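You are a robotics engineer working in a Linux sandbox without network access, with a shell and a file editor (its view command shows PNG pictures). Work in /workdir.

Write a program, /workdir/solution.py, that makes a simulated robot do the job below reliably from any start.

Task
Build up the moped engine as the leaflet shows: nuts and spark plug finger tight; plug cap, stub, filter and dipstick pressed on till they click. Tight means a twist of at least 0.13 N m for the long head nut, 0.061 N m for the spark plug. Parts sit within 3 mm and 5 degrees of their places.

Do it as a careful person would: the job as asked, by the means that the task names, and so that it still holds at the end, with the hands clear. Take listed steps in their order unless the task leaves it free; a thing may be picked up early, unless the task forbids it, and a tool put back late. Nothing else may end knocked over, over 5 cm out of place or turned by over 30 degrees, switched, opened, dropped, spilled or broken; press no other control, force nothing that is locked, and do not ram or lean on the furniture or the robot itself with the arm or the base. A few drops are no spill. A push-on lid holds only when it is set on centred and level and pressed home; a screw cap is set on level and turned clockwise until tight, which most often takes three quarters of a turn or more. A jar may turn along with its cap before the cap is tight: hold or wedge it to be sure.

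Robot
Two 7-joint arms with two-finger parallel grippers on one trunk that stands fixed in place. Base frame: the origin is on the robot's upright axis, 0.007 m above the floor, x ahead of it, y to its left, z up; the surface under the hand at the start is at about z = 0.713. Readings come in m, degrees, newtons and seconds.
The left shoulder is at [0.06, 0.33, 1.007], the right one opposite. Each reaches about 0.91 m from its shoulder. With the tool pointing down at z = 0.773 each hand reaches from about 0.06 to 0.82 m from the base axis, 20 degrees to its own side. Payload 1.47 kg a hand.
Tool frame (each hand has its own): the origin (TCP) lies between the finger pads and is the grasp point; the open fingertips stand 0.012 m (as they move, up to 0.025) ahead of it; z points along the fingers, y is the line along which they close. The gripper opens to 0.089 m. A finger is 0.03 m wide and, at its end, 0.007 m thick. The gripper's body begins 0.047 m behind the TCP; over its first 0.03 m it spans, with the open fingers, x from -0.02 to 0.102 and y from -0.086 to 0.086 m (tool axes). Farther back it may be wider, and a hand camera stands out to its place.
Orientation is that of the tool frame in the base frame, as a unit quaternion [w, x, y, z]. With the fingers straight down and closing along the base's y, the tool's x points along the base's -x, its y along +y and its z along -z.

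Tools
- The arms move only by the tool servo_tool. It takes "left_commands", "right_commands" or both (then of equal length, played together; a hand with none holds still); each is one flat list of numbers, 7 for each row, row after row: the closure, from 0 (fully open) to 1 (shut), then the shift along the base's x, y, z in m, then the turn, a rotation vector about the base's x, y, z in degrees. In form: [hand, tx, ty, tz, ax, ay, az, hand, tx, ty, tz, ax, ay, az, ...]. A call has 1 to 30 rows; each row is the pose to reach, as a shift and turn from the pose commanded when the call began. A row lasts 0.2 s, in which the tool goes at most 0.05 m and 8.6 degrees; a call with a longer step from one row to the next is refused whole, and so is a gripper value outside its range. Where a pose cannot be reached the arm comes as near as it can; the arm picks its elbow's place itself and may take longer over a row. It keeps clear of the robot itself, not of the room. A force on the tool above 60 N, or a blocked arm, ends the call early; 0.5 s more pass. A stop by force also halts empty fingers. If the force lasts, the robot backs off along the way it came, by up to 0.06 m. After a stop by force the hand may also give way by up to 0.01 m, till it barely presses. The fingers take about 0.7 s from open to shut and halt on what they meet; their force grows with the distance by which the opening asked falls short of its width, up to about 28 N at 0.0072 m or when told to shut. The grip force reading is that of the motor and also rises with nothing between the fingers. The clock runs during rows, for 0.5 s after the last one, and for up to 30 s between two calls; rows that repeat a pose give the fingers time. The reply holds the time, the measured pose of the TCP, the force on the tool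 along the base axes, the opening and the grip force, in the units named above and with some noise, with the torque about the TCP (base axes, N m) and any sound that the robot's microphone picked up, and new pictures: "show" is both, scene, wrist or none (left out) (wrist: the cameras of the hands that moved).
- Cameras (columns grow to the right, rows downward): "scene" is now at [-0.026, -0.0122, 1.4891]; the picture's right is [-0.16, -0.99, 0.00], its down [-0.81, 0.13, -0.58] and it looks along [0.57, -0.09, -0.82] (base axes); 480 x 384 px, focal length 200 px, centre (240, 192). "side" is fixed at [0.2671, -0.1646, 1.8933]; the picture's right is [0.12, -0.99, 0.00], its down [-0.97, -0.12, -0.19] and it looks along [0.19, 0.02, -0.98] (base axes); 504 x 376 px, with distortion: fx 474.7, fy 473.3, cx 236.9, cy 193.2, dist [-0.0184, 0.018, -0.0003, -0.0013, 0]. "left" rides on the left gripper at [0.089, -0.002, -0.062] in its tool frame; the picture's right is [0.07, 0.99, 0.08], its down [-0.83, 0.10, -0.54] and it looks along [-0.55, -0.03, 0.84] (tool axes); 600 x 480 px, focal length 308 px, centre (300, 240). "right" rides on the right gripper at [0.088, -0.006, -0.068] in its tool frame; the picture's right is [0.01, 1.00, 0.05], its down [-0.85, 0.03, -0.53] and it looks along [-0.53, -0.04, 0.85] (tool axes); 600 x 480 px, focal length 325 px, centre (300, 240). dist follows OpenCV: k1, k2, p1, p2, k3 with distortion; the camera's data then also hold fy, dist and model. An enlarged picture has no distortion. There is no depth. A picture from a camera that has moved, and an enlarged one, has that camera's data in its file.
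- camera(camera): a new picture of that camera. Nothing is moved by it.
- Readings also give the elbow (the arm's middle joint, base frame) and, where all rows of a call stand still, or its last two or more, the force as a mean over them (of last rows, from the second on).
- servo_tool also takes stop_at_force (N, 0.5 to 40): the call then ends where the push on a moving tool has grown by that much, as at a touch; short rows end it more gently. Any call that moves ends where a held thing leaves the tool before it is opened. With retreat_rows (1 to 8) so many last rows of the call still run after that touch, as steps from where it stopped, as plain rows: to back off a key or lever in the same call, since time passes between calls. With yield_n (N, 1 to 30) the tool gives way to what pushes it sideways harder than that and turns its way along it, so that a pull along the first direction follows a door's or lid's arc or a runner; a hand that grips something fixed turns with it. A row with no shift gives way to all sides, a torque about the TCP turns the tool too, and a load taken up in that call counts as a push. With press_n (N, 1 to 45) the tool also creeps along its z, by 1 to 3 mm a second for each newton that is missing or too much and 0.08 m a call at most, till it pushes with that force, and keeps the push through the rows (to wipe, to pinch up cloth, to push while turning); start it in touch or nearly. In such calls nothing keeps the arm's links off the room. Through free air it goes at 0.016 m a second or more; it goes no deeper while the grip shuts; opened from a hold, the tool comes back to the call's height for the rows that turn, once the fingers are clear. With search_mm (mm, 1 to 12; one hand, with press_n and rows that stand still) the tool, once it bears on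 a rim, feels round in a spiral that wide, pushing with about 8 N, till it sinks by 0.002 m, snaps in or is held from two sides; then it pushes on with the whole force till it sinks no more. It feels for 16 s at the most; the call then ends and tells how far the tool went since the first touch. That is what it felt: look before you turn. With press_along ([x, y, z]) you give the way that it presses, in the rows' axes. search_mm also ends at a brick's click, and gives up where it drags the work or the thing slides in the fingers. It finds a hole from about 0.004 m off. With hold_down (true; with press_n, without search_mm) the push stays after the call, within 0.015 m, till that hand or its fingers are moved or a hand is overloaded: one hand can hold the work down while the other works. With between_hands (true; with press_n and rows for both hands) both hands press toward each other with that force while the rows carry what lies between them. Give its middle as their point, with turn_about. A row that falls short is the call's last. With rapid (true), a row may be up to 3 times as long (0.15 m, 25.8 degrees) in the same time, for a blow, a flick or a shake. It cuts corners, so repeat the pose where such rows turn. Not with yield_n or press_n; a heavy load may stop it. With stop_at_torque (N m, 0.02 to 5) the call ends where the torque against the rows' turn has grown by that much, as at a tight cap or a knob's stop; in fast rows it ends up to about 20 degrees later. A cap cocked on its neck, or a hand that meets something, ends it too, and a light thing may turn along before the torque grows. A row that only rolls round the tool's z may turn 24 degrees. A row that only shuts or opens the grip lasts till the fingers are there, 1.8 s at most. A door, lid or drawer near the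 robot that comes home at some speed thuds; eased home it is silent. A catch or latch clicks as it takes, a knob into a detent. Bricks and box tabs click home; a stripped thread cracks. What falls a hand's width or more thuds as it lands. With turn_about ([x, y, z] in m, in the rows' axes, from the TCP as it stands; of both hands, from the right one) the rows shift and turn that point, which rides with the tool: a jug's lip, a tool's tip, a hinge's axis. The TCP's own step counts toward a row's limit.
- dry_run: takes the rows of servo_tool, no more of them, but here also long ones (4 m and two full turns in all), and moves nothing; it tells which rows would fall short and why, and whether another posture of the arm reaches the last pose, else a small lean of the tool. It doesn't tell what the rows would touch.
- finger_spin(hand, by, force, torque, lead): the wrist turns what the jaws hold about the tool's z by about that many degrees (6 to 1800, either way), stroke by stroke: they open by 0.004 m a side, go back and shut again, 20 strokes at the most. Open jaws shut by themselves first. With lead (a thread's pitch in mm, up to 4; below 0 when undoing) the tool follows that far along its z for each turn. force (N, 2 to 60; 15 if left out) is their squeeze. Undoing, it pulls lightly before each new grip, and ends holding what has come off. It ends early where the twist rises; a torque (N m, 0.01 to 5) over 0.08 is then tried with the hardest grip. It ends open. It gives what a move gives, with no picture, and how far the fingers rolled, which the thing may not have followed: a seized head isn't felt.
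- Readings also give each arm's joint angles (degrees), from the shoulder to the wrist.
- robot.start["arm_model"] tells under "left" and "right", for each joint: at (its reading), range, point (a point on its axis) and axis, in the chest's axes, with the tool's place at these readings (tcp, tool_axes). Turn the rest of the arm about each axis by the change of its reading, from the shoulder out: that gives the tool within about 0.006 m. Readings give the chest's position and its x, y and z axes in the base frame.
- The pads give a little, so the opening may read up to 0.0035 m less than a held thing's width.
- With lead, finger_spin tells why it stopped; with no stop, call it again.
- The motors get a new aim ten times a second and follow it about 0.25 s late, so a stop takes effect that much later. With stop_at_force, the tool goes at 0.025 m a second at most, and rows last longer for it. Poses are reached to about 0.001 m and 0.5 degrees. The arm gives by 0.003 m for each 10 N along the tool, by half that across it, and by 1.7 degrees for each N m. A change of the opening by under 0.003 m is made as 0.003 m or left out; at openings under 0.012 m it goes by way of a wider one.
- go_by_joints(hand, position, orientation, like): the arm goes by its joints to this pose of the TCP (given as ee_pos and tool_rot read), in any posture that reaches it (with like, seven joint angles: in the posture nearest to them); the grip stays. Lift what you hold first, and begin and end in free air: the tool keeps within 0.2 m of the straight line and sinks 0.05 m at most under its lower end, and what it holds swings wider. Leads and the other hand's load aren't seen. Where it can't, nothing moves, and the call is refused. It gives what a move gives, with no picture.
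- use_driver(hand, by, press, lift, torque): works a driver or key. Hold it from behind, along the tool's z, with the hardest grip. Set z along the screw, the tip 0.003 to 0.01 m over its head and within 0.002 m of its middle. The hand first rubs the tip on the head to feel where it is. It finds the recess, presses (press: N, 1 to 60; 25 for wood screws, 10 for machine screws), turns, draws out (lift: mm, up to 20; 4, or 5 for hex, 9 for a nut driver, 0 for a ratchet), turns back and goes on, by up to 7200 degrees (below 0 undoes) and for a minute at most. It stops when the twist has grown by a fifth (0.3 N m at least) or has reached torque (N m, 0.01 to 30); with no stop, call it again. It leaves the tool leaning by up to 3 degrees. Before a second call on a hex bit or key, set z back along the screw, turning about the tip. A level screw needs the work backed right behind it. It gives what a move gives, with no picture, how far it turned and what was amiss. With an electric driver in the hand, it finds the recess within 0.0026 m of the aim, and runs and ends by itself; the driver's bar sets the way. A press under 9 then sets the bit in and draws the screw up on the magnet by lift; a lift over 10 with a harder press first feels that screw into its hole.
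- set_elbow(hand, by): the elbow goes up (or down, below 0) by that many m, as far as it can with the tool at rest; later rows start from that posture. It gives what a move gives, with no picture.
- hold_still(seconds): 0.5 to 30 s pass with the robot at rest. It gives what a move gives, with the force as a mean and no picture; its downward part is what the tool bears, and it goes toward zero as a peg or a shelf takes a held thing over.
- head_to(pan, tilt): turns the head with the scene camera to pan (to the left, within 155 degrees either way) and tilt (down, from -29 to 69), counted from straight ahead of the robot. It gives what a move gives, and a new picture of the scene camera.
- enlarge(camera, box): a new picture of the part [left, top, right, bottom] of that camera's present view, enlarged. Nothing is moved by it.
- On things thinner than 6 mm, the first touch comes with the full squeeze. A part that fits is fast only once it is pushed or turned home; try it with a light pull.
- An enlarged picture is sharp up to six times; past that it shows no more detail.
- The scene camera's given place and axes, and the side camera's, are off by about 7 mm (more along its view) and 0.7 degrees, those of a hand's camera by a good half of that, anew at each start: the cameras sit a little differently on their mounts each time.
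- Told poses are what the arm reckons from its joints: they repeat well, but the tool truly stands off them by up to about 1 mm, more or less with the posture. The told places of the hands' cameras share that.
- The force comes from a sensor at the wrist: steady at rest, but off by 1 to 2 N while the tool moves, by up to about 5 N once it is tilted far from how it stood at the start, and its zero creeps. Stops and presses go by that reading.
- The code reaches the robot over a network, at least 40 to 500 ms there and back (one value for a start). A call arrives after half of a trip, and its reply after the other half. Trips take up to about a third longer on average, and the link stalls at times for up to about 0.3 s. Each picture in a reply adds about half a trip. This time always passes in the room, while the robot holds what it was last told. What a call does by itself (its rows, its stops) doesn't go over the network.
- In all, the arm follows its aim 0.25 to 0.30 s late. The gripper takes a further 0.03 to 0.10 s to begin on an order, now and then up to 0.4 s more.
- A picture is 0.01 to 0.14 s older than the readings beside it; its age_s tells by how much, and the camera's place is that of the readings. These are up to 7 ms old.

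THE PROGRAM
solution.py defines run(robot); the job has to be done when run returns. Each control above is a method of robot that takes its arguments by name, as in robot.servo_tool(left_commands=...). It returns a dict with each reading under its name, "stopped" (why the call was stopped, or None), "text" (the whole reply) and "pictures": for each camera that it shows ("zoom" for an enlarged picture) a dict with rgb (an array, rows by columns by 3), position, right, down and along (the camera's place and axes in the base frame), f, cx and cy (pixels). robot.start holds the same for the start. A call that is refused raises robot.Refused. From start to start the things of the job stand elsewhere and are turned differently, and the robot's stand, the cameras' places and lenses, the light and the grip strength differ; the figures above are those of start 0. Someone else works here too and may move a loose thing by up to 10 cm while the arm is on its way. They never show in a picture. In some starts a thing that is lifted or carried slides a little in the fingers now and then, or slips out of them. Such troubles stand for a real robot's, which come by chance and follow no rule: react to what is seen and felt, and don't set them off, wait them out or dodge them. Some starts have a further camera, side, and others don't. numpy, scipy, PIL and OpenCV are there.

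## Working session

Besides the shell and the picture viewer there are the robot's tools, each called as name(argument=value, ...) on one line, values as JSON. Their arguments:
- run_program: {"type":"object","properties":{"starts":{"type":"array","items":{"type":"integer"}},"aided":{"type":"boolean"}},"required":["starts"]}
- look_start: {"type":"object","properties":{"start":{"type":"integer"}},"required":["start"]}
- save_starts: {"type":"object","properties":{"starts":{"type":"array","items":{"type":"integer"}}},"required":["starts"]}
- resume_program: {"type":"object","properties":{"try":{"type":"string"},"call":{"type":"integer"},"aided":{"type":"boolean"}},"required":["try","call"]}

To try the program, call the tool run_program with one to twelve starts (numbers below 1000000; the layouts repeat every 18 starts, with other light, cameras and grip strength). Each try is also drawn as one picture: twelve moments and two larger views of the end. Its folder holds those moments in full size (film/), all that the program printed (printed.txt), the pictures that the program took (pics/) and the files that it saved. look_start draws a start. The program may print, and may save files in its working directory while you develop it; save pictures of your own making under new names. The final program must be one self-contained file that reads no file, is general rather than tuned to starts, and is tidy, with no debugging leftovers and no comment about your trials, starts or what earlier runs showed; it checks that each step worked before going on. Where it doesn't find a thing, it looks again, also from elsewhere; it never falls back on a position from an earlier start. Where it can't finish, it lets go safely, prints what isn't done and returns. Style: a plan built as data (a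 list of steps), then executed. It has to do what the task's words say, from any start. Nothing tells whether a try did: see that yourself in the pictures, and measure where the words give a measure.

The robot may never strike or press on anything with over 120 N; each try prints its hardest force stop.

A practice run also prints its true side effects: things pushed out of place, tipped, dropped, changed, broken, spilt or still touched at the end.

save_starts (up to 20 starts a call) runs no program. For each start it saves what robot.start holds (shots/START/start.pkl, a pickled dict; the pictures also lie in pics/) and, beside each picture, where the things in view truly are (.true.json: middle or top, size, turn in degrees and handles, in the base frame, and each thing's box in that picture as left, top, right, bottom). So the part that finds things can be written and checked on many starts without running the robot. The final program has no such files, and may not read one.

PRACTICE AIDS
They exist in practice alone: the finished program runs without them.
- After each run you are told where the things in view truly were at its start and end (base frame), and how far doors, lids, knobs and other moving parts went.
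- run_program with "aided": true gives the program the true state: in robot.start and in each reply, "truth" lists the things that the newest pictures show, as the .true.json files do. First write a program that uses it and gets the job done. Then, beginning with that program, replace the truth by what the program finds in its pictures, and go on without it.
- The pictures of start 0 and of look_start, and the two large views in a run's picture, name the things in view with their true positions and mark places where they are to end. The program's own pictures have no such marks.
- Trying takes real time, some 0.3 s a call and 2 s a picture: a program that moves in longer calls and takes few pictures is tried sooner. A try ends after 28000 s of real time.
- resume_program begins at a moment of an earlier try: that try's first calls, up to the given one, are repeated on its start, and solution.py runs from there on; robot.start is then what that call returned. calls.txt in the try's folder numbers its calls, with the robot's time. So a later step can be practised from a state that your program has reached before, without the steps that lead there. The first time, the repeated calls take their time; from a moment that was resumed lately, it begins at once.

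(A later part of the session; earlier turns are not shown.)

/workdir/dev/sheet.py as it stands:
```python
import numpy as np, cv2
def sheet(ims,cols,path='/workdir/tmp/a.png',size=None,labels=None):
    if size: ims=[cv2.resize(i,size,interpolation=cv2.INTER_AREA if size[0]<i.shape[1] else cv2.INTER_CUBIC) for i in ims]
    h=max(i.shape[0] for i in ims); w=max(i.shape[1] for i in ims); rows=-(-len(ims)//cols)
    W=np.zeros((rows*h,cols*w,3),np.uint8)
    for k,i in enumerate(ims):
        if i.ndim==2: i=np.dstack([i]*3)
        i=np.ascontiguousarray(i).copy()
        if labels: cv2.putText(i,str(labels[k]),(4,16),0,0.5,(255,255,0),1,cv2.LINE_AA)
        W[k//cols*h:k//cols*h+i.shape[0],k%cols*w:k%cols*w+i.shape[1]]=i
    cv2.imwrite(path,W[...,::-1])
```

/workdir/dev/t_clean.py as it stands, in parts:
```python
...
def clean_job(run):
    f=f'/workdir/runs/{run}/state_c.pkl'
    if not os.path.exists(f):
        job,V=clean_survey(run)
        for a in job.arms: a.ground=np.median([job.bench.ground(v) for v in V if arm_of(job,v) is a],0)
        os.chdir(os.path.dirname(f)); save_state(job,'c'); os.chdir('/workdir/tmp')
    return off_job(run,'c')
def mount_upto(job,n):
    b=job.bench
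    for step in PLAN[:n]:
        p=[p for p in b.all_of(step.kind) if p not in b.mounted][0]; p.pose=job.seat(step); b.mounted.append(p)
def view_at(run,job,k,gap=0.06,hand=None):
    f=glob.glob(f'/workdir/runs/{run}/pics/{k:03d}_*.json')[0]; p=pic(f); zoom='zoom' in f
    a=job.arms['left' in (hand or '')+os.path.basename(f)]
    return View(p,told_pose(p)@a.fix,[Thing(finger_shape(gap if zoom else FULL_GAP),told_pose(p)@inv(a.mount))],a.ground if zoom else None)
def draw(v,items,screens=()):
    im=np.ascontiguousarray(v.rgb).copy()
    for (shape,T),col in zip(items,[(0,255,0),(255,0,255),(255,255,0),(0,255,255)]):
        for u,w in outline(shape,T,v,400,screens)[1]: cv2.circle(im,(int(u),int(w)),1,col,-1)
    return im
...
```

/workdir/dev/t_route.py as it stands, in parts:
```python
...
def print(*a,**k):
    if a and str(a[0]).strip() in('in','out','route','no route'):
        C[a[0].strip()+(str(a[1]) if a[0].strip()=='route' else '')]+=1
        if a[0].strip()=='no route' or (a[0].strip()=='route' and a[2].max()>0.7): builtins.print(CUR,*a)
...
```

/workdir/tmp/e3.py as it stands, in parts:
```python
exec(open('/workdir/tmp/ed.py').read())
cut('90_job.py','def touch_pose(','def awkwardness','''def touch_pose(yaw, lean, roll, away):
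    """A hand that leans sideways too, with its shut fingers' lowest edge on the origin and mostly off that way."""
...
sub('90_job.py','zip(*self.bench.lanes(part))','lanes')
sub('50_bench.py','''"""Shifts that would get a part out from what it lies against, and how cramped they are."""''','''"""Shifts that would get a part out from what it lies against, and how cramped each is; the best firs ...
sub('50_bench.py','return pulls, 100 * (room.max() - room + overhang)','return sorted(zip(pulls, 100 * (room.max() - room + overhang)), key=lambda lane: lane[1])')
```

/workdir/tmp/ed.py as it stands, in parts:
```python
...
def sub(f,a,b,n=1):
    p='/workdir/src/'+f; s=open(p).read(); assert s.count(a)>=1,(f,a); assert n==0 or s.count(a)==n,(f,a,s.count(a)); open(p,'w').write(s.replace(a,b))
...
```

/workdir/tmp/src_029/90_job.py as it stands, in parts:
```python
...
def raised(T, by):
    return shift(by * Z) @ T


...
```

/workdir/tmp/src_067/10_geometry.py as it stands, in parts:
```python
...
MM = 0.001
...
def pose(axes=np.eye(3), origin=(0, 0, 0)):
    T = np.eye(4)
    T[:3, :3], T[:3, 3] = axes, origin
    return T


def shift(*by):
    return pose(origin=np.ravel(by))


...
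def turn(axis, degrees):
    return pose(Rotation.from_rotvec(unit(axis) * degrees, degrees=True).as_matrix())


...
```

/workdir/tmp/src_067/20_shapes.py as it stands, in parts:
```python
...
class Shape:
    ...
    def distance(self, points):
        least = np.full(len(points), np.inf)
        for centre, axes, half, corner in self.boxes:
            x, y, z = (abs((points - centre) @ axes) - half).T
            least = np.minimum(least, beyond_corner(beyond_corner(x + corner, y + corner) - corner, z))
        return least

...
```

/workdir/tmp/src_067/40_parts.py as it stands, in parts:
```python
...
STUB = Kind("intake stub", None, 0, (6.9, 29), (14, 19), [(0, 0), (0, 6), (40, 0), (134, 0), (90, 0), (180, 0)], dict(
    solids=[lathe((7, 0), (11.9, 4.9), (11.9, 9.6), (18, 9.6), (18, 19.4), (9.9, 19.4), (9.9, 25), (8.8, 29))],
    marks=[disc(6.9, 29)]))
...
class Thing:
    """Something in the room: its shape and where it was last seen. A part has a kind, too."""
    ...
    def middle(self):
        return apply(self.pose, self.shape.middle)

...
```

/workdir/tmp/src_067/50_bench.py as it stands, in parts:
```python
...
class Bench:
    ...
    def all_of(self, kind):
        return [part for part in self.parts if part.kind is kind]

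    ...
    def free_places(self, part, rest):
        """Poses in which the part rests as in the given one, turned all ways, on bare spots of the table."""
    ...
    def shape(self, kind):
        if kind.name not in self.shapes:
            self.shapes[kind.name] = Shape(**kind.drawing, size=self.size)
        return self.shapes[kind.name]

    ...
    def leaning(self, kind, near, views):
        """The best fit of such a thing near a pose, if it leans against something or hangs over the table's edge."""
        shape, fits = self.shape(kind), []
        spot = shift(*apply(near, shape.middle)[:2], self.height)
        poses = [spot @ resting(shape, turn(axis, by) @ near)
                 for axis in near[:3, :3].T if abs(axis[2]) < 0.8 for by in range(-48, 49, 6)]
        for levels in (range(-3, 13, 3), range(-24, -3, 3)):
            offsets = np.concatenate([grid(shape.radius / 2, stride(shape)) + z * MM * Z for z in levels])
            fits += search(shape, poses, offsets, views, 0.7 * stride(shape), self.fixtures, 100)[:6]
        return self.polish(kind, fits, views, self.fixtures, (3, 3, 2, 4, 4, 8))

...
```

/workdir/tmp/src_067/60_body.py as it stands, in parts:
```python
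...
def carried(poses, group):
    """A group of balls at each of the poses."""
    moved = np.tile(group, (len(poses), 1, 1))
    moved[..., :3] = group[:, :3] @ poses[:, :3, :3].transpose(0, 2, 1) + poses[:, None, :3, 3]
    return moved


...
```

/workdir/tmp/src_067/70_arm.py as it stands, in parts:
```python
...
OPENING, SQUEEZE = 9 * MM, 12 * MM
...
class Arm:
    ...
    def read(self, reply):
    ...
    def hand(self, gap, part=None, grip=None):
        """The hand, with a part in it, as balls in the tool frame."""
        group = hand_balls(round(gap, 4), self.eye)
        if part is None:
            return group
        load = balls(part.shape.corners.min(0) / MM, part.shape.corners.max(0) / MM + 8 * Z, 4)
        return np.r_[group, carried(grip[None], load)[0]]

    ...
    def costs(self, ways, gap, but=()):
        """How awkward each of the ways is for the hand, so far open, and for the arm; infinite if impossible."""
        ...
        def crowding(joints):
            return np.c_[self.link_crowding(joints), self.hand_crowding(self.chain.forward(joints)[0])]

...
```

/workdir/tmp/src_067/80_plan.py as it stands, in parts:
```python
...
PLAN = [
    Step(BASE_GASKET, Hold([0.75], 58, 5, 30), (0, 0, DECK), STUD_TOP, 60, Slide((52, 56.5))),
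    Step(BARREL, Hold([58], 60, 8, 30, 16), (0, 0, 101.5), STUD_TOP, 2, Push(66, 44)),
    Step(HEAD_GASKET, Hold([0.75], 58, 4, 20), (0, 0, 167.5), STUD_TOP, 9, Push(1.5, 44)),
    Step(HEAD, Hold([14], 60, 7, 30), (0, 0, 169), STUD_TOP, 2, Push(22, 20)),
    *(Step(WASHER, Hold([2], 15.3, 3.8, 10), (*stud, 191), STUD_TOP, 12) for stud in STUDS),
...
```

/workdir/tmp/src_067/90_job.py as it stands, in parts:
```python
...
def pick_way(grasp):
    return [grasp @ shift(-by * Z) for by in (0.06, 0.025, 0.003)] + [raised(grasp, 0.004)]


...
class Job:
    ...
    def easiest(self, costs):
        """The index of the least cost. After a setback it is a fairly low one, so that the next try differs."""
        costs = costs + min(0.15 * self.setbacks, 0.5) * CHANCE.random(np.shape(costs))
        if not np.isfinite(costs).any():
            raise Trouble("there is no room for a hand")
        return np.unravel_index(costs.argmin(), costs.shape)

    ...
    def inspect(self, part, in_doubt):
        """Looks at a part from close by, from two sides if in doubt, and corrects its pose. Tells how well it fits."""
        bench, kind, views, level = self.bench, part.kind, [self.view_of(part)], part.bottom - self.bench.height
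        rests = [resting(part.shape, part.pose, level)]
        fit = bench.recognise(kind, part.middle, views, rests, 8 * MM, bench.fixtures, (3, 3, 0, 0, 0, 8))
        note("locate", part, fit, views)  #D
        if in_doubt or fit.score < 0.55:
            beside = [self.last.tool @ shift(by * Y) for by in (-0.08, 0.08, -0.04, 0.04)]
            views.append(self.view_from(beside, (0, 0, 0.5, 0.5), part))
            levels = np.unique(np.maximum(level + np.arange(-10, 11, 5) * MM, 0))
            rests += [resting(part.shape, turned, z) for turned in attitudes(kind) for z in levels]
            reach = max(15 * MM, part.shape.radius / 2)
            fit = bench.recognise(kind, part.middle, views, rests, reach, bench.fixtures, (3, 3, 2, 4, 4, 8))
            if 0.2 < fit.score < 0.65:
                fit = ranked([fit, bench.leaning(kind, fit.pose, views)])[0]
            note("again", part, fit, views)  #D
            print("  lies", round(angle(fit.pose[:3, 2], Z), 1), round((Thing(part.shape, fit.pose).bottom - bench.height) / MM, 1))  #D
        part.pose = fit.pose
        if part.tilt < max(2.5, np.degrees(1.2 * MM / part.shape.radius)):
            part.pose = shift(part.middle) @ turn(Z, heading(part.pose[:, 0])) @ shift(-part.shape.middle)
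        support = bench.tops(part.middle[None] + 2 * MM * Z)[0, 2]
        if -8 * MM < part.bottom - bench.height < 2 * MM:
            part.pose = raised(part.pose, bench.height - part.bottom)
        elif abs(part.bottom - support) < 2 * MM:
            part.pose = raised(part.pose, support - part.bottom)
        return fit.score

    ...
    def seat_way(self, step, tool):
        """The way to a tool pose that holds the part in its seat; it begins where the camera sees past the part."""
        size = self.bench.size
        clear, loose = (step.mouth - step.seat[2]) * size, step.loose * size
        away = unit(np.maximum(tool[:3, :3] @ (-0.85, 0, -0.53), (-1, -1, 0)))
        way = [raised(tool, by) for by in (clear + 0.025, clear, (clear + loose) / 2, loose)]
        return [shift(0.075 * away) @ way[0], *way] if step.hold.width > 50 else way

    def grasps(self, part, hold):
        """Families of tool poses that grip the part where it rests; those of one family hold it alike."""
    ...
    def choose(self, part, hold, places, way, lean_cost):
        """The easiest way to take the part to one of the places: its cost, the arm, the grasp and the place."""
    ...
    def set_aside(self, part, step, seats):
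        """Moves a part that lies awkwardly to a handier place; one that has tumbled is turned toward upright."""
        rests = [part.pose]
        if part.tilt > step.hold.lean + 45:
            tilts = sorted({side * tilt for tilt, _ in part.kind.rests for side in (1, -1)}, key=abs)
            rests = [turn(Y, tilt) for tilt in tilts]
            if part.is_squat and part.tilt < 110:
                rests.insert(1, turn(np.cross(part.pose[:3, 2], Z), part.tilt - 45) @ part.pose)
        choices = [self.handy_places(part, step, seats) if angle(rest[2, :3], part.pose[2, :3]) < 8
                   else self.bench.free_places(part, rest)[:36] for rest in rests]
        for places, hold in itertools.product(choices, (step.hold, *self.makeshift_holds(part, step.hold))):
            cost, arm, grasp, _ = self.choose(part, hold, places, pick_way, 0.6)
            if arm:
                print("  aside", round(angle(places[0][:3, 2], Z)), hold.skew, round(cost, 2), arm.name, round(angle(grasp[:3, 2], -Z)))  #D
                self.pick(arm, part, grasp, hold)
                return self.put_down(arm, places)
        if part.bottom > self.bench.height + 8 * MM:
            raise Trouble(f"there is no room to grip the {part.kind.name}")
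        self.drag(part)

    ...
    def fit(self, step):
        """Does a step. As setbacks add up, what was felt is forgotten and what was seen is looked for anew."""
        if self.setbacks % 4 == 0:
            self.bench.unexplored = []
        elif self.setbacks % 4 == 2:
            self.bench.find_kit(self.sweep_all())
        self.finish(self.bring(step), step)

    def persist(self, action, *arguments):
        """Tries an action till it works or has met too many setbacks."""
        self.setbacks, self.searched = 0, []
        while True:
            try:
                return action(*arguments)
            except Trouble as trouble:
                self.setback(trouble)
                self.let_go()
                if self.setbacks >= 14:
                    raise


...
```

```bash
cd /workdir && cat > dev/t_158b.py <<'E'
exec(open('/workdir/dev/t_clean.py').read())
run='067_start158'
job=clean_job(run); b=job.bench; mount_upto(job,14)
step=PLAN[14]; part=b.all_of(STUB)[0]
def fake(ks):
    Q=[view_at(run,job,k) for k in ks]
    job.view_of=lambda part:Q.pop(0); job.view_from=lambda *a:Q.pop(0)
fake([687,687]); s=job.inspect(part,False); print('first',s,part.middle.round(4),part.tilt,(part.bottom-b.height)/MM)
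turns=np.array([turn(Z,by) for by in range(0,360,15)]); seats=job.seat(step)@turns
t=time.time()
cost,arm,grasp,seat=job.choose(part,step.hold,seats,lambda tool:job.seat_way(step,tool),1.5); print('plan',cost,arm and arm.name,time.time()-t)
fam=np.array(list(job.grasps(part,step.hold))); G=fam.reshape(-1,4,4); print(fam.shape)
w=step.hold.width*b.size
for a in job.arms:
    c=a.costs([pick_way(g) for g in G],w+OPENING,[part]); cr=b.crowding(carried(G,a.hand(w+OPENING)),[part]).max(1)
    print(a.name,np.isfinite(c).sum(),cr.min().round(2),np.unravel_index(cr.argmin(),fam.shape[:2]))
part.pose=shift(0.633-0.615,-0.003,0)@part.pose
fake([716,719]); s=job.inspect(part,False); print('tipped',s,part.middle.round(4),part.tilt,(part.bottom-b.height)/MM)
V=[view_at(run,job,k) for k in (716,719)]
sheet([draw(v,[(part.shape,part.pose)],b.fixtures) for v in V],2)
E
OMP_NUM_THREADS=1 timeout 550 python dev/t_158b.py 2>&1 | tail -20
```

```text
  n0049_001_locate 0.59 [0.3 0.1 0. ] 
first 0.5933144863465993 [ 0.6155 -0.0882  0.7257] 0.0 0.0
plan 1.2801424211561117 right 0.7189996242523193
(7, 24, 4, 4)
right 7 0.0 (np.int64(2), np.int64(0))
left 0 0.0 (np.int64(2), np.int64(0))
  n0049_002_locate 0.12 [ 4.9 -3.3  0. ] 
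  n0049_003_again 0.18 [-1.4  0.1  2.9] 
  lies 39.1 1.7
tipped 0.17505732672262897 [ 0.6321 -0.0911  0.7269] 39.07431187752002 0.0
```

View /workdir/tmp/a.png

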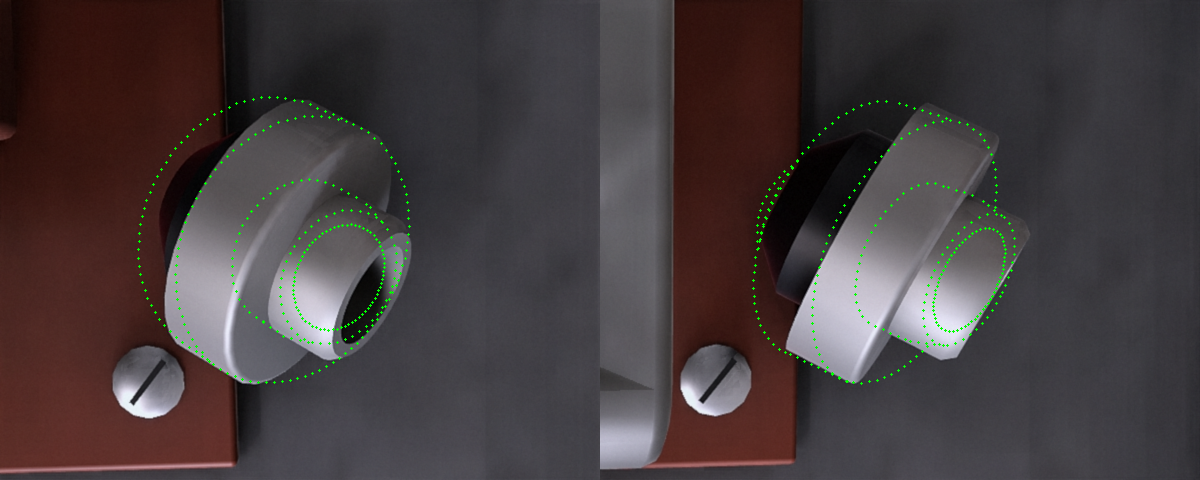

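```bash
cd /workdir && sed -n 615,643p runs/067_start158/calls.txt | cut -c1-60 | awk '{printf "%s:%s:%s ", $1,$2,$4}'; echo; cat src/70_arm.py
```

```text
615:1956.4:servo_tool 616:1956.7:enlarge 617:1959.6:servo_tool 618:1962.3:servo_tool 619:1965.0:servo_tool 620:1967.6:servo_tool 621:1970.2:servo_tool 622:1972.5:servo_tool 623:1972.8:enlarge 624:1976.8:go_by_joints 625:1979.8:go_by_joints 626:1981.1:servo_tool 627:1981.4:enlarge 628:1999.1:servo_tool 629:2001.2:go_by_joints 630:2002.4:go_by_joints 631:2003.5:servo_tool 632:2006.6:servo_tool 633:2008.0:servo_tool 634:2012.2:servo_tool 635:2013.8:servo_tool 636:2016.8:servo_tool 637:2019.2:go_by_joints 638:2020.7:servo_tool 639:2020.9:enlarge 640:2022.9:go_by_joints 641:2023.9:servo_tool 642:2024.2:enlarge 643:2029.0:go_by_joints 
# ---------------------------------------------------------------- moving an arm

OPENING, SQUEEZE = 9 * MM, 12 * MM
FULL_PUSH = 45
CRAMPED = 0.65
LET_SLIP = "left the tool"
CHANCE = np.random.default_rng(0)


class Slipped(Trouble):
    """What the hand held has left it."""


class Refusal(Trouble):
    """The robot would not do as it was asked."""


def between(A, B, share):
    """The pose that far along the straight way from A to B."""
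    change = Rotation.from_rotvec(share * turn_between(A, B), degrees=True).as_matrix()
    return pose(change @ A[:3, :3], A[:3, 3] + share * (B - A)[:3, 3])


def shortest_path(nodes, is_free):
    """The postures that lead from the first node to the second along free edges, if there are any."""
    lengths = abs(nodes[:, None] - nodes).max(2) + 0.2 * norm(nodes[:, None] - nodes, axis=2) + 40
    free, path = set(), [0]
    while path[-1] != 1:
        a, b = path[-1], dijkstra(lengths, indices=1, return_predecessors=True)[1][path[-1]]
        if b < 0:
            return []
        if (a, b) in free or is_free(np.linspace(nodes[a], nodes[b], int(lengths[a, b] / 3.5))):
            free.add((a, b))
            path.append(b)
        else:
            lengths[a, b] = lengths[b, a] = np.inf
            path = [0]
    return list(nodes[path[1:]])


def closure(gap):
    return float(np.clip(1 - gap / FULL_GAP, 0, 1))


class Arm:
    """One arm with its hand and camera: what it last read, and the ways to move it."""

    def __init__(self, robot, bench, name):
        self.robot, self.bench, self.name, self.side = robot, bench, name, 1 if name == "left" else -1
        start = robot.start
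        self.chain = Chain(start["arm_model"][name], pose(np.transpose(start["chest axes"]), start["chest position"]))
        self.read(start)
        self.lens = start["pictures"][name]
        self.mounts, self.fix = [inv(self.tool) @ told_pose(self.lens)], np.eye(4)
        self.eye = tuple(self.mounts[0][:3, 3])
        self.aim, self.closure, self.parked = self.tool, closure(self.gap), self.bulk()
        self.held = self.grip = self.held_width = self.other = self.ground = None

    def read(self, reply):
        self.joints, self.force, self.torque, self.gap, (w, x, y, z), position = (
            np.array(reply[f"{self.name}_{key}"])[()]
            for key in ("joint angles", "wrist_force", "torque", "finger_gap", "tool_rot", "ee_pos"))
        self.force = np.array(reply.get(f"{self.name}_mean force", self.force))
        self.tool = pose(Rotation.from_quat([x, y, z, w]).as_matrix(), position)
        for sound in re.findall("click|snap|pop", str(reply.get("heard"))):
            self.bench.clicked = sound != "pop"

    def call(self, control, aim=None, **arguments):
        """Runs a control and tells why it stopped early, if it did. Keeps track of the aim and of what is held."""
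        try:
            reply = getattr(self.robot, control)(**arguments)
        except self.robot.Refused as refusal:
            raise Refusal(f"the {self.name} arm refused: {refusal}")
        self.read(reply)
        stopped = reply["stopped"] or ""
        if LET_SLIP in stopped:
            self.read(self.robot.hold_still(seconds=0.5))
        arrived = aim is not None and not stopped and norm((aim - self.tool)[:3, 3]) < 2 * MM
        self.aim = between(aim, self.tool, 0.4) if arrived else self.tool
        if self.held:
            self.held.pose = self.tool @ self.grip
            if self.gap < self.held_width - 5 * MM:
                part, self.held = self.held, None
                part.pose = raised(part.pose, self.bench.height - part.bottom)
                raise Slipped(f"the {part.kind.name} slipped out")
        return stopped

    # ---- looking

    @property
    def mount(self):
        """The camera's told pose in the tool frame."""
        mounts = np.array(self.mounts)
        return pose(Rotation.from_matrix(mounts[:, :3, :3]).mean().as_matrix(), mounts[:, :3, 3].mean(0))

    def adjust(self, views, correction):
        """Corrects the camera's pose, for these views and all later ones."""
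        self.fix = self.fix @ correction
        for view in views:
            view.camera = view.camera @ correction

    def look(self, points=None):
        """A view from where the hand is: the whole picture, or as much of it as shows the points."""
        if points is None:
            picture = self.robot.camera(camera=self.name)["pictures"][self.name]
        else:
            whole = View(self.lens, self.tool @ self.mount @ self.fix)
            pixels = whole.project(points)
            half = whole.size * np.clip((np.ptp(pixels, axis=0) / whole.size).max(), 0.2, 1) / 2
            middle = ((pixels.min(0) + pixels.max(0)) / 2).clip(half, whole.size - half)
            box = np.r_[middle - half, middle + half].round(2).tolist()
            picture = self.robot.enlarge(camera=self.name, box=box)["pictures"]["zoom"]
        self.mounts.append(inv(self.tool) @ told_pose(picture))
        self.tool = told_pose(picture) @ inv(self.mount)
        fingers = Thing(finger_shape(self.gap), self.tool)
        return View(picture, told_pose(picture) @ self.fix, [fingers], None if points is None else self.ground)

    # ---- room to move

    def hand(self, gap, part=None, grip=None):
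        """The hand, with a part in it, as balls in the tool frame."""
        group = hand_balls(round(gap, 4), self.eye)
        if part is None:
            return group
        load = balls(part.shape.corners.min(0) / MM, part.shape.corners.max(0) / MM + 8 * Z, 4)
        return np.r_[group, carried(grip[None], load)[0]]

    def bulk(self):
        """The arm with its hand, as it stands, as a few balls."""
        return np.r_[self.chain.links(self.joints[None])[0, :, :4], [[*apply(self.tool, -0.07 * Z), 0.11]]]

    def link_crowding(self, joints):
        """How near the arm's links come to the room and to the other, parked arm, for each link in each posture."""
        links, others = self.chain.links(joints), self.other.parked
        gaps = norm(links[:, :, None, :3] - others[:, :3], axis=3) - others[:, 3] - links[:, :, None, 3]
        return np.maximum(self.bench.crowding(links, [self.held]), 1 - gaps.min(2) / 0.15)

    def postures(self, ways):
        """For each way, a list of tool poses, the easiest joint angles to begin it in, and how hard it is then."""
        ways = np.array(ways)
        index, first = self.chain.postures(ways[:, 0])
        joints, hardness = first, np.zeros(len(index))
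        for k in range(ways.shape[1] if len(index) else 0):
            joints, reached = self.chain.solve(ways[index, k], joints)
            hardness = np.max([hardness, self.chain.strain(joints), self.link_crowding(joints).max(1), ~reached], 0)
        cost = np.where(hardness < 0.8, hardness ** 2, np.inf)
        cost += abs(first[:, 2]) / 500 + abs(first[:, 4]) / 1000 + abs(first - self.joints).max(1, initial=0) / 1500
        chosen, costs = np.zeros((len(ways), 7)), np.full(len(ways), np.inf)
        order = np.argsort(-cost)
        chosen[index[order]], costs[index[order]] = first[order], cost[order]
        return chosen, costs

    def costs(self, ways, gap, but=()):
        """How awkward each of the ways is for the hand, so far open, and for the arm; infinite if impossible."""
        ways, hand = np.array(ways), self.hand(gap)
        costs, live = np.zeros(len(ways)), np.arange(len(ways))
        for poses in ways.transpose(1, 0, 2, 3)[::-1]:
            costs[live] = np.maximum(costs[live], self.bench.crowding(carried(poses[live], hand), but).max(1))
            live = live[costs[live] < 0.85]
        total = np.full(len(ways), np.inf)
        if len(live):
            total[live] = costs[live] ** 2 + self.postures(ways[live])[1]
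        return total

    def lifted(self, joints):
        """Postures with the hand higher than in this one, and nearer to the shoulder where it has to be."""
        T = self.chain.forward(joints[None])[0][0]
        inward = unit((self.chain.shoulder - T[:3, 3]) * (1, 1, 0))
        found = []
        for rise in (0.06, 0.16, max(0.22, self.bench.height + 0.4 - T[2, 3])):
            targets = np.array([shift(rise * Z + by * inward) @ T for by in (0, 0.04, 0.1, 0.18, -0.08)])
            options, reached = self.chain.solve(targets, np.tile(joints, (len(targets), 1)), swivel=0)
            found += list(options[reached & (self.chain.strain(options) < 0.75)][:1])
        return found

    def hand_crowding(self, poses):
        """How near the hand, with what it holds, comes to the room in each of the poses."""
        hand = self.hand(self.gap, self.held, self.grip).copy()
        hand[:, 4] = 50 * MM
        return self.bench.crowding(carried(poses, hand), [self.held]).max(1)

    def doors(self, T):
        """Roomier poses from which a straight way leads to a cramped one, the best first."""
        cramped, steps, found = self.hand_crowding(T[None])[0], np.arange(1, 9) * 0.01, []
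        for way in unit([-T[:3, 2], *grid(1, 1) + Z, *disc(1, 0.1, 8)]) if cramped > CRAMPED else ():
            poses = np.array([shift(by * way) @ T for by in steps])
            crowding = self.hand_crowding(poses)
            costs = np.maximum(crowding, 0.45) + steps - 0.05 * way[2]
            costs[(np.maximum.accumulate(crowding) > cramped + 0.03) | (crowding > cramped - 0.06)] = np.inf
            found.append((costs.min(), poses[costs.argmin()]))
        return [door for cost, door in sorted(found, key=lambda option: option[0])[:6] if np.isfinite(cost)]

    def route(self, goal):
        """Postures that lead to the goal through free air; the hand may have little room only near a cramped end."""
        def crowding(joints):
            return np.c_[self.link_crowding(joints), self.hand_crowding(self.chain.forward(joints)[0])]

        def is_free(steps):
            apart = (self.chain.forward(steps)[0][:, None] - self.chain.forward(ends)[0]) * (0.1, 0.1, 0.1, 1)
            allowed = np.tile(at_ends + 0.03, (len(steps), 1, 1))
            allowed[..., -1] -= taper * norm(apart, axis=(2, 3))
            return (crowding(steps) <= np.maximum(allowed.max(1), tolerable)).all()

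        ends = np.array([self.joints, goal])
        near, far = map(self.lifted, ends)
        nodes = [*ends, *near, *far]
        for one, other in itertools.permutations(near[-1:] + far[-1:], 2):
            nodes += [np.r_[one[:4], other[4:]], np.r_[other[0], one[1:]]]
        for end, swing in itertools.product(ends, (*ends[:, 0], 25, 50)):
            nodes.append(np.r_[swing, -30, 0, 115, end[4:]])
        at_ends = crowding(ends)
        for tolerable, taper in ((0.5, 1.5), (0.6, 0.7), (0.7, 0.2)) if at_ends[1].max() < 0.97 else ():
            path = shortest_path(np.array(nodes), is_free)
            if path:
                if tolerable > 0.5 or at_ends[:, -1].max() > CRAMPED: print("  route", tolerable, at_ends[:, -1].round(2), len(path))  #D
                return path
            for end in ends:
                beside = end + CHANCE.normal(0, 15, (80, 7))
                beside = beside[self.chain.strain(beside) < 0.75]
                nodes += list(beside[np.argsort(crowding(beside).max(1) + crowding((beside + end) / 2).max(1))[:5]])
        print("  no route", at_ends[:, -1].round(2), at_ends[:, :-1].max(1).round(2), ends.round())  #D
        raise Trouble(f"the {self.name} arm has no free way")

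    # ---- moves

    def swing(self, goal, splits=4):
        """Goes to a posture by the joints; in halves if that is refused or the tool would stray far on the way."""
        poses = self.chain.forward(np.linspace(self.joints, goal, 15))[0]
        places = poses[:, :3, 3]
        if (norm(places - np.linspace(places[0], places[-1], 15), axis=1).max() < 0.16
                and places[:, 2].min() > places[[0, -1], 2].min() - 0.035):
            x, y, z, w = Rotation.from_matrix(poses[-1, :3, :3]).as_quat().tolist()
            with suppress(Refusal):
                stopped = self.call("go_by_joints", poses[-1], hand=self.name, position=places[-1].tolist(),
                                    orientation=[w, x, y, z], like=goal.tolist())
                if LET_SLIP not in stopped:
                    return self.check(stopped)
        if not splits:
            raise Trouble(f"the {self.name} arm found no way")
        self.swing((self.joints + goal) / 2, splits - 1)
        self.swing(goal, splits - 1)

    def back_out(self):
        """Takes the hand gently out of a cramped place."""
        for door in self.doors(self.aim):
            joints, reached = self.chain.solve(door[None], self.joints[None])
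            if reached[0] and max(self.chain.strain(joints)[0], self.link_crowding(joints).max()) < 0.8:
                print("  out", ((door - self.aim)[:3, 3] / MM).round())  #D
                return self.move(door)

    def travel(self, *way):
        """Goes through free air to the first of these poses, in a posture that suits the later ones too."""
        entries = [*self.doors(way[0]), way[0]]
        goals, costs = self.postures([[entry, *way] for entry in entries])
        k = np.argmin(costs + 0.3 * np.arange(len(entries)))
        if np.isinf(costs[k]):
            raise Trouble(f"the place is out of the {self.name} arm's reach")
        self.back_out()
        for joints in self.route(goals[k]):
            self.swing(joints)
        if k < len(entries) - 1:
            print("  in", ((entries[k] - way[0])[:3, 3] / MM).round())  #D
            self.move(way[0])

    def park(self):
        ways = [[shift(0.24, y * self.side, 1.15) @ turn(Z, 180) @ DOWN] for y in (0.32, 0.27, 0.22, 0.17)]
        if all(norm(way[0] - self.tool) > 0.05 for way in ways):
            self.travel(*ways[np.argmin(self.postures(ways)[1] + 0.4 * np.arange(4))])
        self.parked = self.bulk()

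    def check(self, stopped):
        if stopped:
            raise Trouble(f"the {self.name} arm {stopped}")

    def servo(self, poses, **options):
        rows = [[self.closure, *(T - self.aim)[:3, 3], *turn_between(self.aim, T)] for T in poses]
        options[f"{self.name}_commands"] = np.ravel(rows).round(5).tolist()
        return self.call("servo_tool", poses[-1], **options)

    def straight(self, goal, speed, **options):
        """Goes straight to a pose, and on past a stop for a lost thing if nothing has been lost."""
        for _ in range(3):
            rows = max(norm((goal - self.aim)[:3, 3]) / (0.2 * speed), norm(turn_between(self.aim, goal)) / 7, 1)
            shares = np.linspace(0, 1, min(int(np.ceil(rows)), 30) + 1)[1:]
            stopped = self.servo([between(self.aim, goal, share) for share in shares], **options)
            if LET_SLIP not in stopped:
                break
        return stopped

    def move(self, goal):
        self.check(self.straight(goal, 0.025, stop_at_force=15))

    def feel(self, goal, force=4, speed=0.025):
        """Goes straight toward a pose, and tells whether something was in the way."""
        return bool(self.straight(goal, speed, stop_at_force=force))

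    def bear_down(self, force, rows, aside=0, **options):
        """Steps aside and creeps down till the hand pushes with that force. For more than a full push, rows sink."""
        sink = max(force - FULL_PUSH, 0) * 0.2 * MM * Z
        return self.servo([shift(aside - k * sink) @ self.aim for k in range(rows)], press_n=min(force, FULL_PUSH),
                          press_along=[0, 0, -1], **options)

    def push_till_click(self, most):
        """Pushes down harder and harder, and eases off. The aim leads by as much as the arm gives sideways."""
        start, lead, before = self.tool, 0, 10
        for force in (10, 15, 20, 26, 33, most, 3):
            if force < before or not self.bench.clicked:
                astray = apply(self.tool - start, fingertip(self.gap) * Z) * (1, 1, 0)
                aside = (lead - astray) * force / before - lead
                lead, before = 0 if self.bear_down(force, 9, aside, yield_n=4) else lead + aside, force
                print("   bore", force, (apply(self.tool - start, fingertip(0) * Z) / MM).round(1), self.force.round())  #D

    def shove(self, home):
        """Pushes down toward a pose, as hard as it takes, and eases off. Tells whether the hand has got there."""
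        self.feel(raised(home, -4 * MM), 6, 0.012)
        for force in (12, 20, 28, 36, 45, 45):
            if (self.tool - home)[2, 3] > 1.5 * MM:
                self.bear_down(force, 15, yield_n=2)
                print("  shoved", force, ((self.tool - home)[:3, 3] / MM).round(1))  #D
        self.bear_down(3, 12, yield_n=2)
        print("  eased", ((self.tool - home)[:3, 3] / MM).round(1))  #D
        return abs((self.tool - home)[2, 3]) < 2.8 * MM

    def set_gap(self, gap):
        self.closure = closure(gap)
        self.straight(self.aim, 1)

    def pinch(self, gap):
        """Shuts the fingers while they bear lightly on what is below them."""
        self.bear_down(5, 8)
        self.closure = closure(gap)
        self.bear_down(5, 8)

    def take(self, part):
        self.held, self.grip, self.held_width = part, inv(self.tool) @ part.pose, self.gap

    def release(self):
        self.held = None
        self.set_gap(self.held_width + OPENING)
```

```bash
cd /workdir && cat > dev/t_158c.py <<'E'
exec(open('/workdir/dev/t_clean.py').read())
run='067_start158'
job=clean_job(run); b=job.bench; mount_upto(job,14)
step=PLAN[14]; part=b.all_of(STUB)[0]; P0=part.pose.copy()
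def fake(ks):
    Q=[view_at(run,job,k) for k in ks]
    job.view_of=lambda part:Q.pop(0); job.view_from=lambda *a:Q.pop(0)
ims=[]
for ks in ([716,719],[873,876],[1037,1041],[1420,1423],[1776,1779],[1948,1951]):
    part.pose=shift(0.633-0.615+0.006,-0.003+0.005,0)@P0
    fake(ks); t=time.time(); s=job.inspect(part,True); print(ks,'tipped',round(s,2),part.middle.round(4),round(part.tilt),round(time.time()-t,1))
    V=[view_at(run,job,k) for k in ks]; t=time.time()
    f=b.leaning(STUB,part.pose,V); print('   lean',round(f.score,2),Thing(part.shape,f.pose).middle.round(4),round(Thing(part.shape,f.pose).tilt),round(time.time()-t,1))
    ims.append(draw(V[0],[(part.shape,f.pose)],b.fixtures))
    if ks[0]==716: np.save('/workdir/tmp/stub158.npy',f.pose)
sheet(ims,3,size=(400,320))
E
OMP_NUM_THREADS=1 timeout 550 python dev/t_158c.py 2>&1 | grep -v -E "^  (n0|lies)" | tail -20
```

```text
[716, 719] tipped 0.18 [ 0.6327 -0.0911  0.7269] 40 1.6
   lean 0.71 [ 0.6326 -0.0913  0.7303] 68 0.9
[873, 876] tipped 0.18 [ 0.6321 -0.091   0.7299] 39 1.5
   lean 0.65 [ 0.6323 -0.0913  0.7309] 69 0.8
[1037, 1041] tipped 0.19 [ 0.6318 -0.0907  0.7297] 39 1.3
   lean 0.71 [ 0.6324 -0.0911  0.7302] 68 0.8
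[1420, 1423] tipped 0.48 [ 0.6326 -0.0912  0.7298] 113 2.1
   lean 0.49 [ 0.6326 -0.0912  0.7304] 113 0.7
[1776, 1779] tipped 0.63 [ 0.6334 -0.0915  0.7296] 64 1.9
   lean 0.65 [ 0.633  -0.0912  0.7297] 66 0.7
[1948, 1951] tipped 0.44 [ 0.6326 -0.0913  0.7297] 112 2.0
   lean 0.46 [ 0.6326 -0.0913  0.7299] 112 0.7
```

View /workdir/runs/067_start157/film.png

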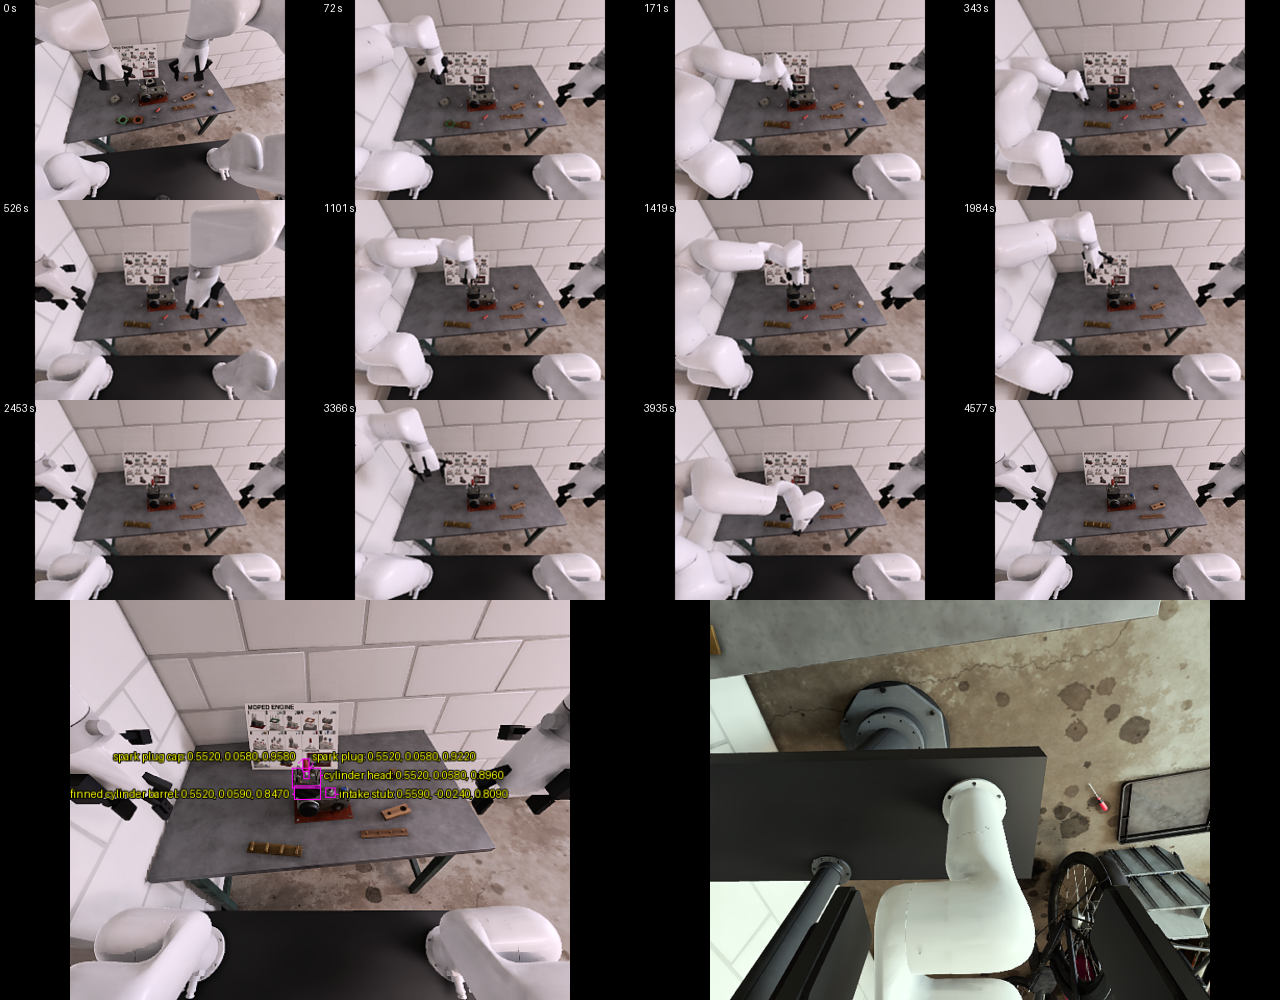

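```bash
cd /workdir && for r in runs/054_* runs/058_* runs/060_* runs/062_* runs/067_*; do f=$r/printed.txt; [ -f $r/log.txt ] && f=$r/log.txt; s=$(grep -E "slipped" $f | sed 's/Setback: the //; s/ slipped out.//' | tr '\n' ','); [ -n "$s" ] && echo "$r $s setbacks=$(grep -c Setback $f) $(grep -E 'built up|Stopped|gave up' $f | head -1 | cut -c1-50)"; done; awk '/0.688, -0.131/{p=1} p&&n<45{print substr($0,1,120); n++}' runs/066_start46/log.txt
```

```text
runs/054_start123 cylinder barrel, setbacks=1 
runs/054_start126 head nut, setbacks=17 
runs/054_start127 plug cap, setbacks=1 
runs/054_start128 base gasket, setbacks=5 
runs/054_start130 head nut, setbacks=2 
runs/058_start131 head nut, setbacks=1 The engine is built up.
runs/060_start141 washer, setbacks=10 The engine is built up.
runs/060_start144 cylinder barrel, setbacks=1 The engine is built up.
runs/060_start151 copper head gasket, setbacks=1 The engine is built up.
runs/062_start148 base gasket,head nut, setbacks=17 Stopped: there is no room for a hand. Not done: he
runs/062_start149 spark plug, setbacks=2 The engine is built up.
runs/067_start157 air filter, setbacks=14 Stopped: there is no room to grip the air filter. 
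  leads [(np.float64(0.72), array([ 0.688, -0.131,  0.72 ])), (np.float64(0.48), array([ 0.48 , -0.284,  0.72 ])), (np.f
  n0571_092_locate 0.73 [-0.3 -1.   0. ] 
  n0574_093_again 0.85 [-0.5 -0.4  3. ] 
  lies 17.4 0.9
  plan 0 (np.float64(0.51), 'right', 8, 10, array([-0., -4., 10.]))
  in [  0. -14.  14.]
  n0578_094_hover 0.58 [-0.1 -0.3 -0.1] 
  [580] row 6 (right hand): F
Setback: the fingers did not get the washer.
  out [  0. -14.  14.]
  in [ 0.  0. 40.]
  n0587_095_locate 0.82 [ 1.  -0.3  0. ] 
  out [  0. -21.  21.]
  n0592_096_again 0.81 [ 0.9 -0.   0.9] 
  lies 28.7 -0.4
  plan 0 None
  drag [140   0   0] [-17. -47.] [170.  46.   5.]
  [597] row 6 (right hand): F
  in [ 0.  0. 20.]
  n0605_097_locate 0.00 [ 5.2 -1.3  0. ] 
  out [ 0.  0. 20.]
  n0610_098_again 0.00 [-13.9   2.3   5.9] 
  lies 88.1 3.8
  leads [(np.float64(0.75), array([ 0.689, -0.136,  0.72 ])), (np.float64(0.29), array([ 0.465, -0.184,  0.725])), (np.f
  n0624_099_locate 0.68 [-0.2 -0.1  0. ] 
  n0627_100_again 0.72 [12.1 12.2  1.7] 
  lies 91.6 -3.6
  plan 0 None
  aside 92 30 1.04 right 20
  n0631_101_hover 0.35 [-0.8  1.8  0. ] 
  gripped 0.0 [-0.2 -0.2  0.2]
Setback: the fingers did not get the washer.
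  n0641_102_locate 0.31 [-6.6 -2.3  0. ] 
  n0644_103_again 0.71 [-11.1 -13.5  -4.1] 
  lies 5.8 0.5
  plan 0 (np.float64(0.86), 'right', 10, 10, array([-5.,  8., 12.]))
  in [ 3. -6. 39.]
  n0648_104_hover 0.62 [ 1. -1. -0.] 
  [651] row 3 (right hand): F
  gripped 2.0 [ 0.4 -0.2  2.7]
Setback: the fingers did not get the washer.
  out [  0. -14.  14.]
  in [ 0.  0. 30.]
  n0661_105_locate 0.67 [0.8 0.9 0. ] 
  out [  0. -21.  21.]
```

```bash
cd /workdir && grep -n "hold_still" runs/067_start157/calls.txt | head; n=$(grep -n hold_still runs/067_start157/calls.txt | tail -1 | cut -d: -f1); sed -n "$((n-12)),$((n+3))p" runs/067_start157/calls.txt | awk '{printf "%s:%s:%s ", $1,$2,$4}'
```

```text
697:697 1866.8 s hold_still
685:1848.3:go_by_joints 686:1850.3:servo_tool 687:1850.4:enlarge 688:1853.5:servo_tool 689:1855.2:go_by_joints 690:1855.3:enlarge 691:1857.4:servo_tool 692:1859.2:servo_tool 693:1860.2:servo_tool 694:1861.2:servo_tool 695:1863.2:servo_tool 696:1865.7:go_by_joints 697:1866.8:hold_still 698:1869.5:go_by_joints 699:1870.7:servo_tool 700:1870.8:enlarge 
```

```bash
cd /workdir && python - <<'E'
exec(open('/workdir/tmp/ed.py').read())
sub('90_job.py','''        if in_doubt or fit.score < 0.55:
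''','''        is_sunk = bench.engine.distance([np.r_[part.middle[:2], part.bottom + 2 * MM]])[0] < 0.25 * MM
        if in_doubt or is_sunk or fit.score < 0.55:
''',1)
sub('90_job.py','if 0.2 < fit.score < 0.65:','if 0.12 < fit.score < 0.65:',1)
sub('90_job.py','self.setbacks >= 14','self.setbacks >= 12',1)
sub('50_bench.py','for by in range(-48, 49, 6)]','for by in range(0, 360, 6)]',1)
E
cat >> dev/t_158c.py <<'E'
turns=np.array([turn(Z,by) for by in range(0,360,15)]); seats=job.seat(step)@turns
L0=b.leaflet.pose.copy()
class Stop(Exception): pass
def pick(arm,part,grasp,hold): raise Stop(f'pick {hold.skew}')
def go(ways,gap,but=(),extra=0):
    which,k=job.easiest([a.costs(ways,gap,but)+extra for a in job.arms]); raise Stop(f'drag {((ways[k][3]-ways[k][1])[:2,3]/MM).round()}')
job.pick=pick; job.go=go
for name,T in (('low',P0),('plate',raised(P0,4*MM)),('tipped',np.load('/workdir/tmp/stub158.npy'))):
  for dx in (0,-4):
    b.leaflet.pose=shift(dx*MM*X)@L0; part.pose=T; t=time.time()
    sunk=b.engine.distance([np.r_[part.middle[:2],part.bottom+2*MM]])[0]<0.25*MM
    cost,arm,grasp,seat=job.choose(part,step.hold,seats,lambda tool:job.seat_way(step,tool),1.5)
    try: job.set_aside(part,step,seats)
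    except (Stop,Trouble) as e: r=e
    print(name,dx,'sunk',sunk,'plan',arm and round(cost,2),'aside:',r,round(time.time()-t))
E
OMP_NUM_THREADS=1 timeout 550 python dev/t_158c.py 2>&1 | grep -v -E "^  (n0|lies)" | tail -30
```

```text
[716, 719] tipped 0.71 [ 0.6326 -0.0913  0.7297] 68 3.0
   lean 0.7 [ 0.6326 -0.0913  0.7304] 68 1.3
[873, 876] tipped 0.65 [ 0.6323 -0.0913  0.7298] 69 3.1
   lean 0.66 [ 0.6323 -0.0913  0.7309] 69 1.3
[1037, 1041] tipped 0.71 [ 0.6324 -0.0911  0.7298] 68 3.0
   lean 0.7 [ 0.6324 -0.0911  0.7302] 69 1.3
[1420, 1423] tipped 0.75 [ 0.6325 -0.0912  0.7297] 67 3.0
   lean 0.76 [ 0.6325 -0.0912  0.7303] 67 1.3
[1776, 1779] tipped 0.63 [ 0.6334 -0.0915  0.7296] 64 2.6
   lean 0.65 [ 0.633  -0.0912  0.7297] 66 1.4
[1948, 1951] tipped 0.71 [ 0.6324 -0.0913  0.7297] 68 2.6
   lean 0.7 [ 0.6325 -0.0913  0.73  ] 68 1.3
low 0 sunk True plan 1.27 aside: drag [ 43. -25.] 11
low -4 sunk True plan 1.27 aside: drag [ 43. -25.] 11
plate 0 sunk False plan 1.27 aside: drag [ 43. -25.] 11
plate -4 sunk False plan 1.27 aside: drag [ 43. -25.] 12
  aside 68 0 1.11 right 20
tipped 0 sunk False plan None aside: pick 0 2
  aside 68 0 0.29 right 10
tipped -4 sunk False plan None aside: pick 0 2
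```

```bash
cd /workdir && python - <<'E'
exec(open('/workdir/tmp/ed.py').read())
sub('90_job.py','''                   else self.bench.free_places(part, rest)[:36] for rest in rests]
''','''                   else self.bench.free_places(part, rest)[:36] for rest in rests]
        choices.append(self.bench.free_places(part, part.pose)[:48])
''',1)
E
sed -i 's/^for ks in (\[716,719\],.*/for ks in ([716,719],):/' dev/t_158c.py
OMP_NUM_THREADS=1 timeout 550 python dev/t_158c.py 2>&1 | grep -v -E "^  (n0|lies)" | tail -30; ls dev | tr '\n' ' '; ls runs/066_start37 | grep -c pkl; ls runs/066_start37 | grep pkl | head -30 | tr '\n' ' '
```

```text
[716, 719] tipped 0.71 [ 0.6326 -0.0913  0.7297] 68 3.6
   lean 0.7 [ 0.6326 -0.0913  0.7304] 68 1.3
  aside 0 0 0.27 right 10
low 0 sunk True plan 1.27 aside: pick 0 9
  aside 0 0 0.27 right 10
low -4 sunk True plan 1.27 aside: pick 0 9
  aside 0 0 0.25 right 10
plate 0 sunk False plan 1.27 aside: pick 0 9
  aside 0 0 0.25 right 10
plate -4 sunk False plan 1.27 aside: pick 0 10
  aside 68 0 1.11 right 20
tipped 0 sunk False plan None aside: pick 0 2
  aside 68 0 0.29 right 10
tipped -4 sunk False plan None aside: pick 0 2
base0.py br.sh build.py cal0.py fake.py fitparts.py harness.py kin0.py lg.sh load.py m_drop.py m_drop2.py m_drop3.py m_drop4.py m_first.py m_gask.py m_hand.py m_leaf.py m_nut.py m_pinch.py m_round.py m_servo.py m_survey.py m_tip.py m_x.py mkstate.py moved.py notes.py off.py par.sh shapefit.py sheet.py show.py spy.sh st.sh state.py sum.sh sv.py t_140.py t_141.py t_141b.py t_148.py t_148b.py t_158.py t_158b.py t_158c.py t_base.py t_block.py t_clean.py t_cover.py t_dur.py t_dur2.py t_edge.py t_eng.py t_even.py t_find.py t_flip.py t_gask.py t_grip.py t_kit.py t_leads.py t_leaf.py t_lean.py t_map.py t_mem.py t_one.py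 t_pat.py t_plan.py t_rekit.py t_room.py t_route.py t_size.py t_stop.py t_tipfit.py t_tumble.py t_up.py t_w19.py t_w26.py t_w28.py t_weak.py t_wood.py t_x.py tip.py truth.py two.sh x_survey.py 251
n0056_001_locate.pkl n0059_002_hover.pkl n0068_003_grip.pkl n0069_004_engine.pkl n0073_005_grip.pkl n0080_006_engine.pkl n0082_007_engine.pkl n0092_008_engine.pkl n0092_009_after.pkl n0099_010_locate.pkl n0104_011_hover.pkl n0114_012_locate.pkl n0118_013_again.pkl n0133_014_locate.pkl n0136_015_again.pkl n0139_016_hover.pkl n0145_017_grip.pkl n0148_018_grip.pkl n0156_019_locate.pkl n0159_020_again.pkl n0164_021_hover.pkl n0172_022_grip.pkl n0173_023_engine.pkl n0177_024_grip.pkl n0183_025_engine.pkl n0183_026_after.pkl n0187_027_engine.pkl n0187_028_after.pkl n0191_029_locate.pkl n0196_030_hover.pkl 
```

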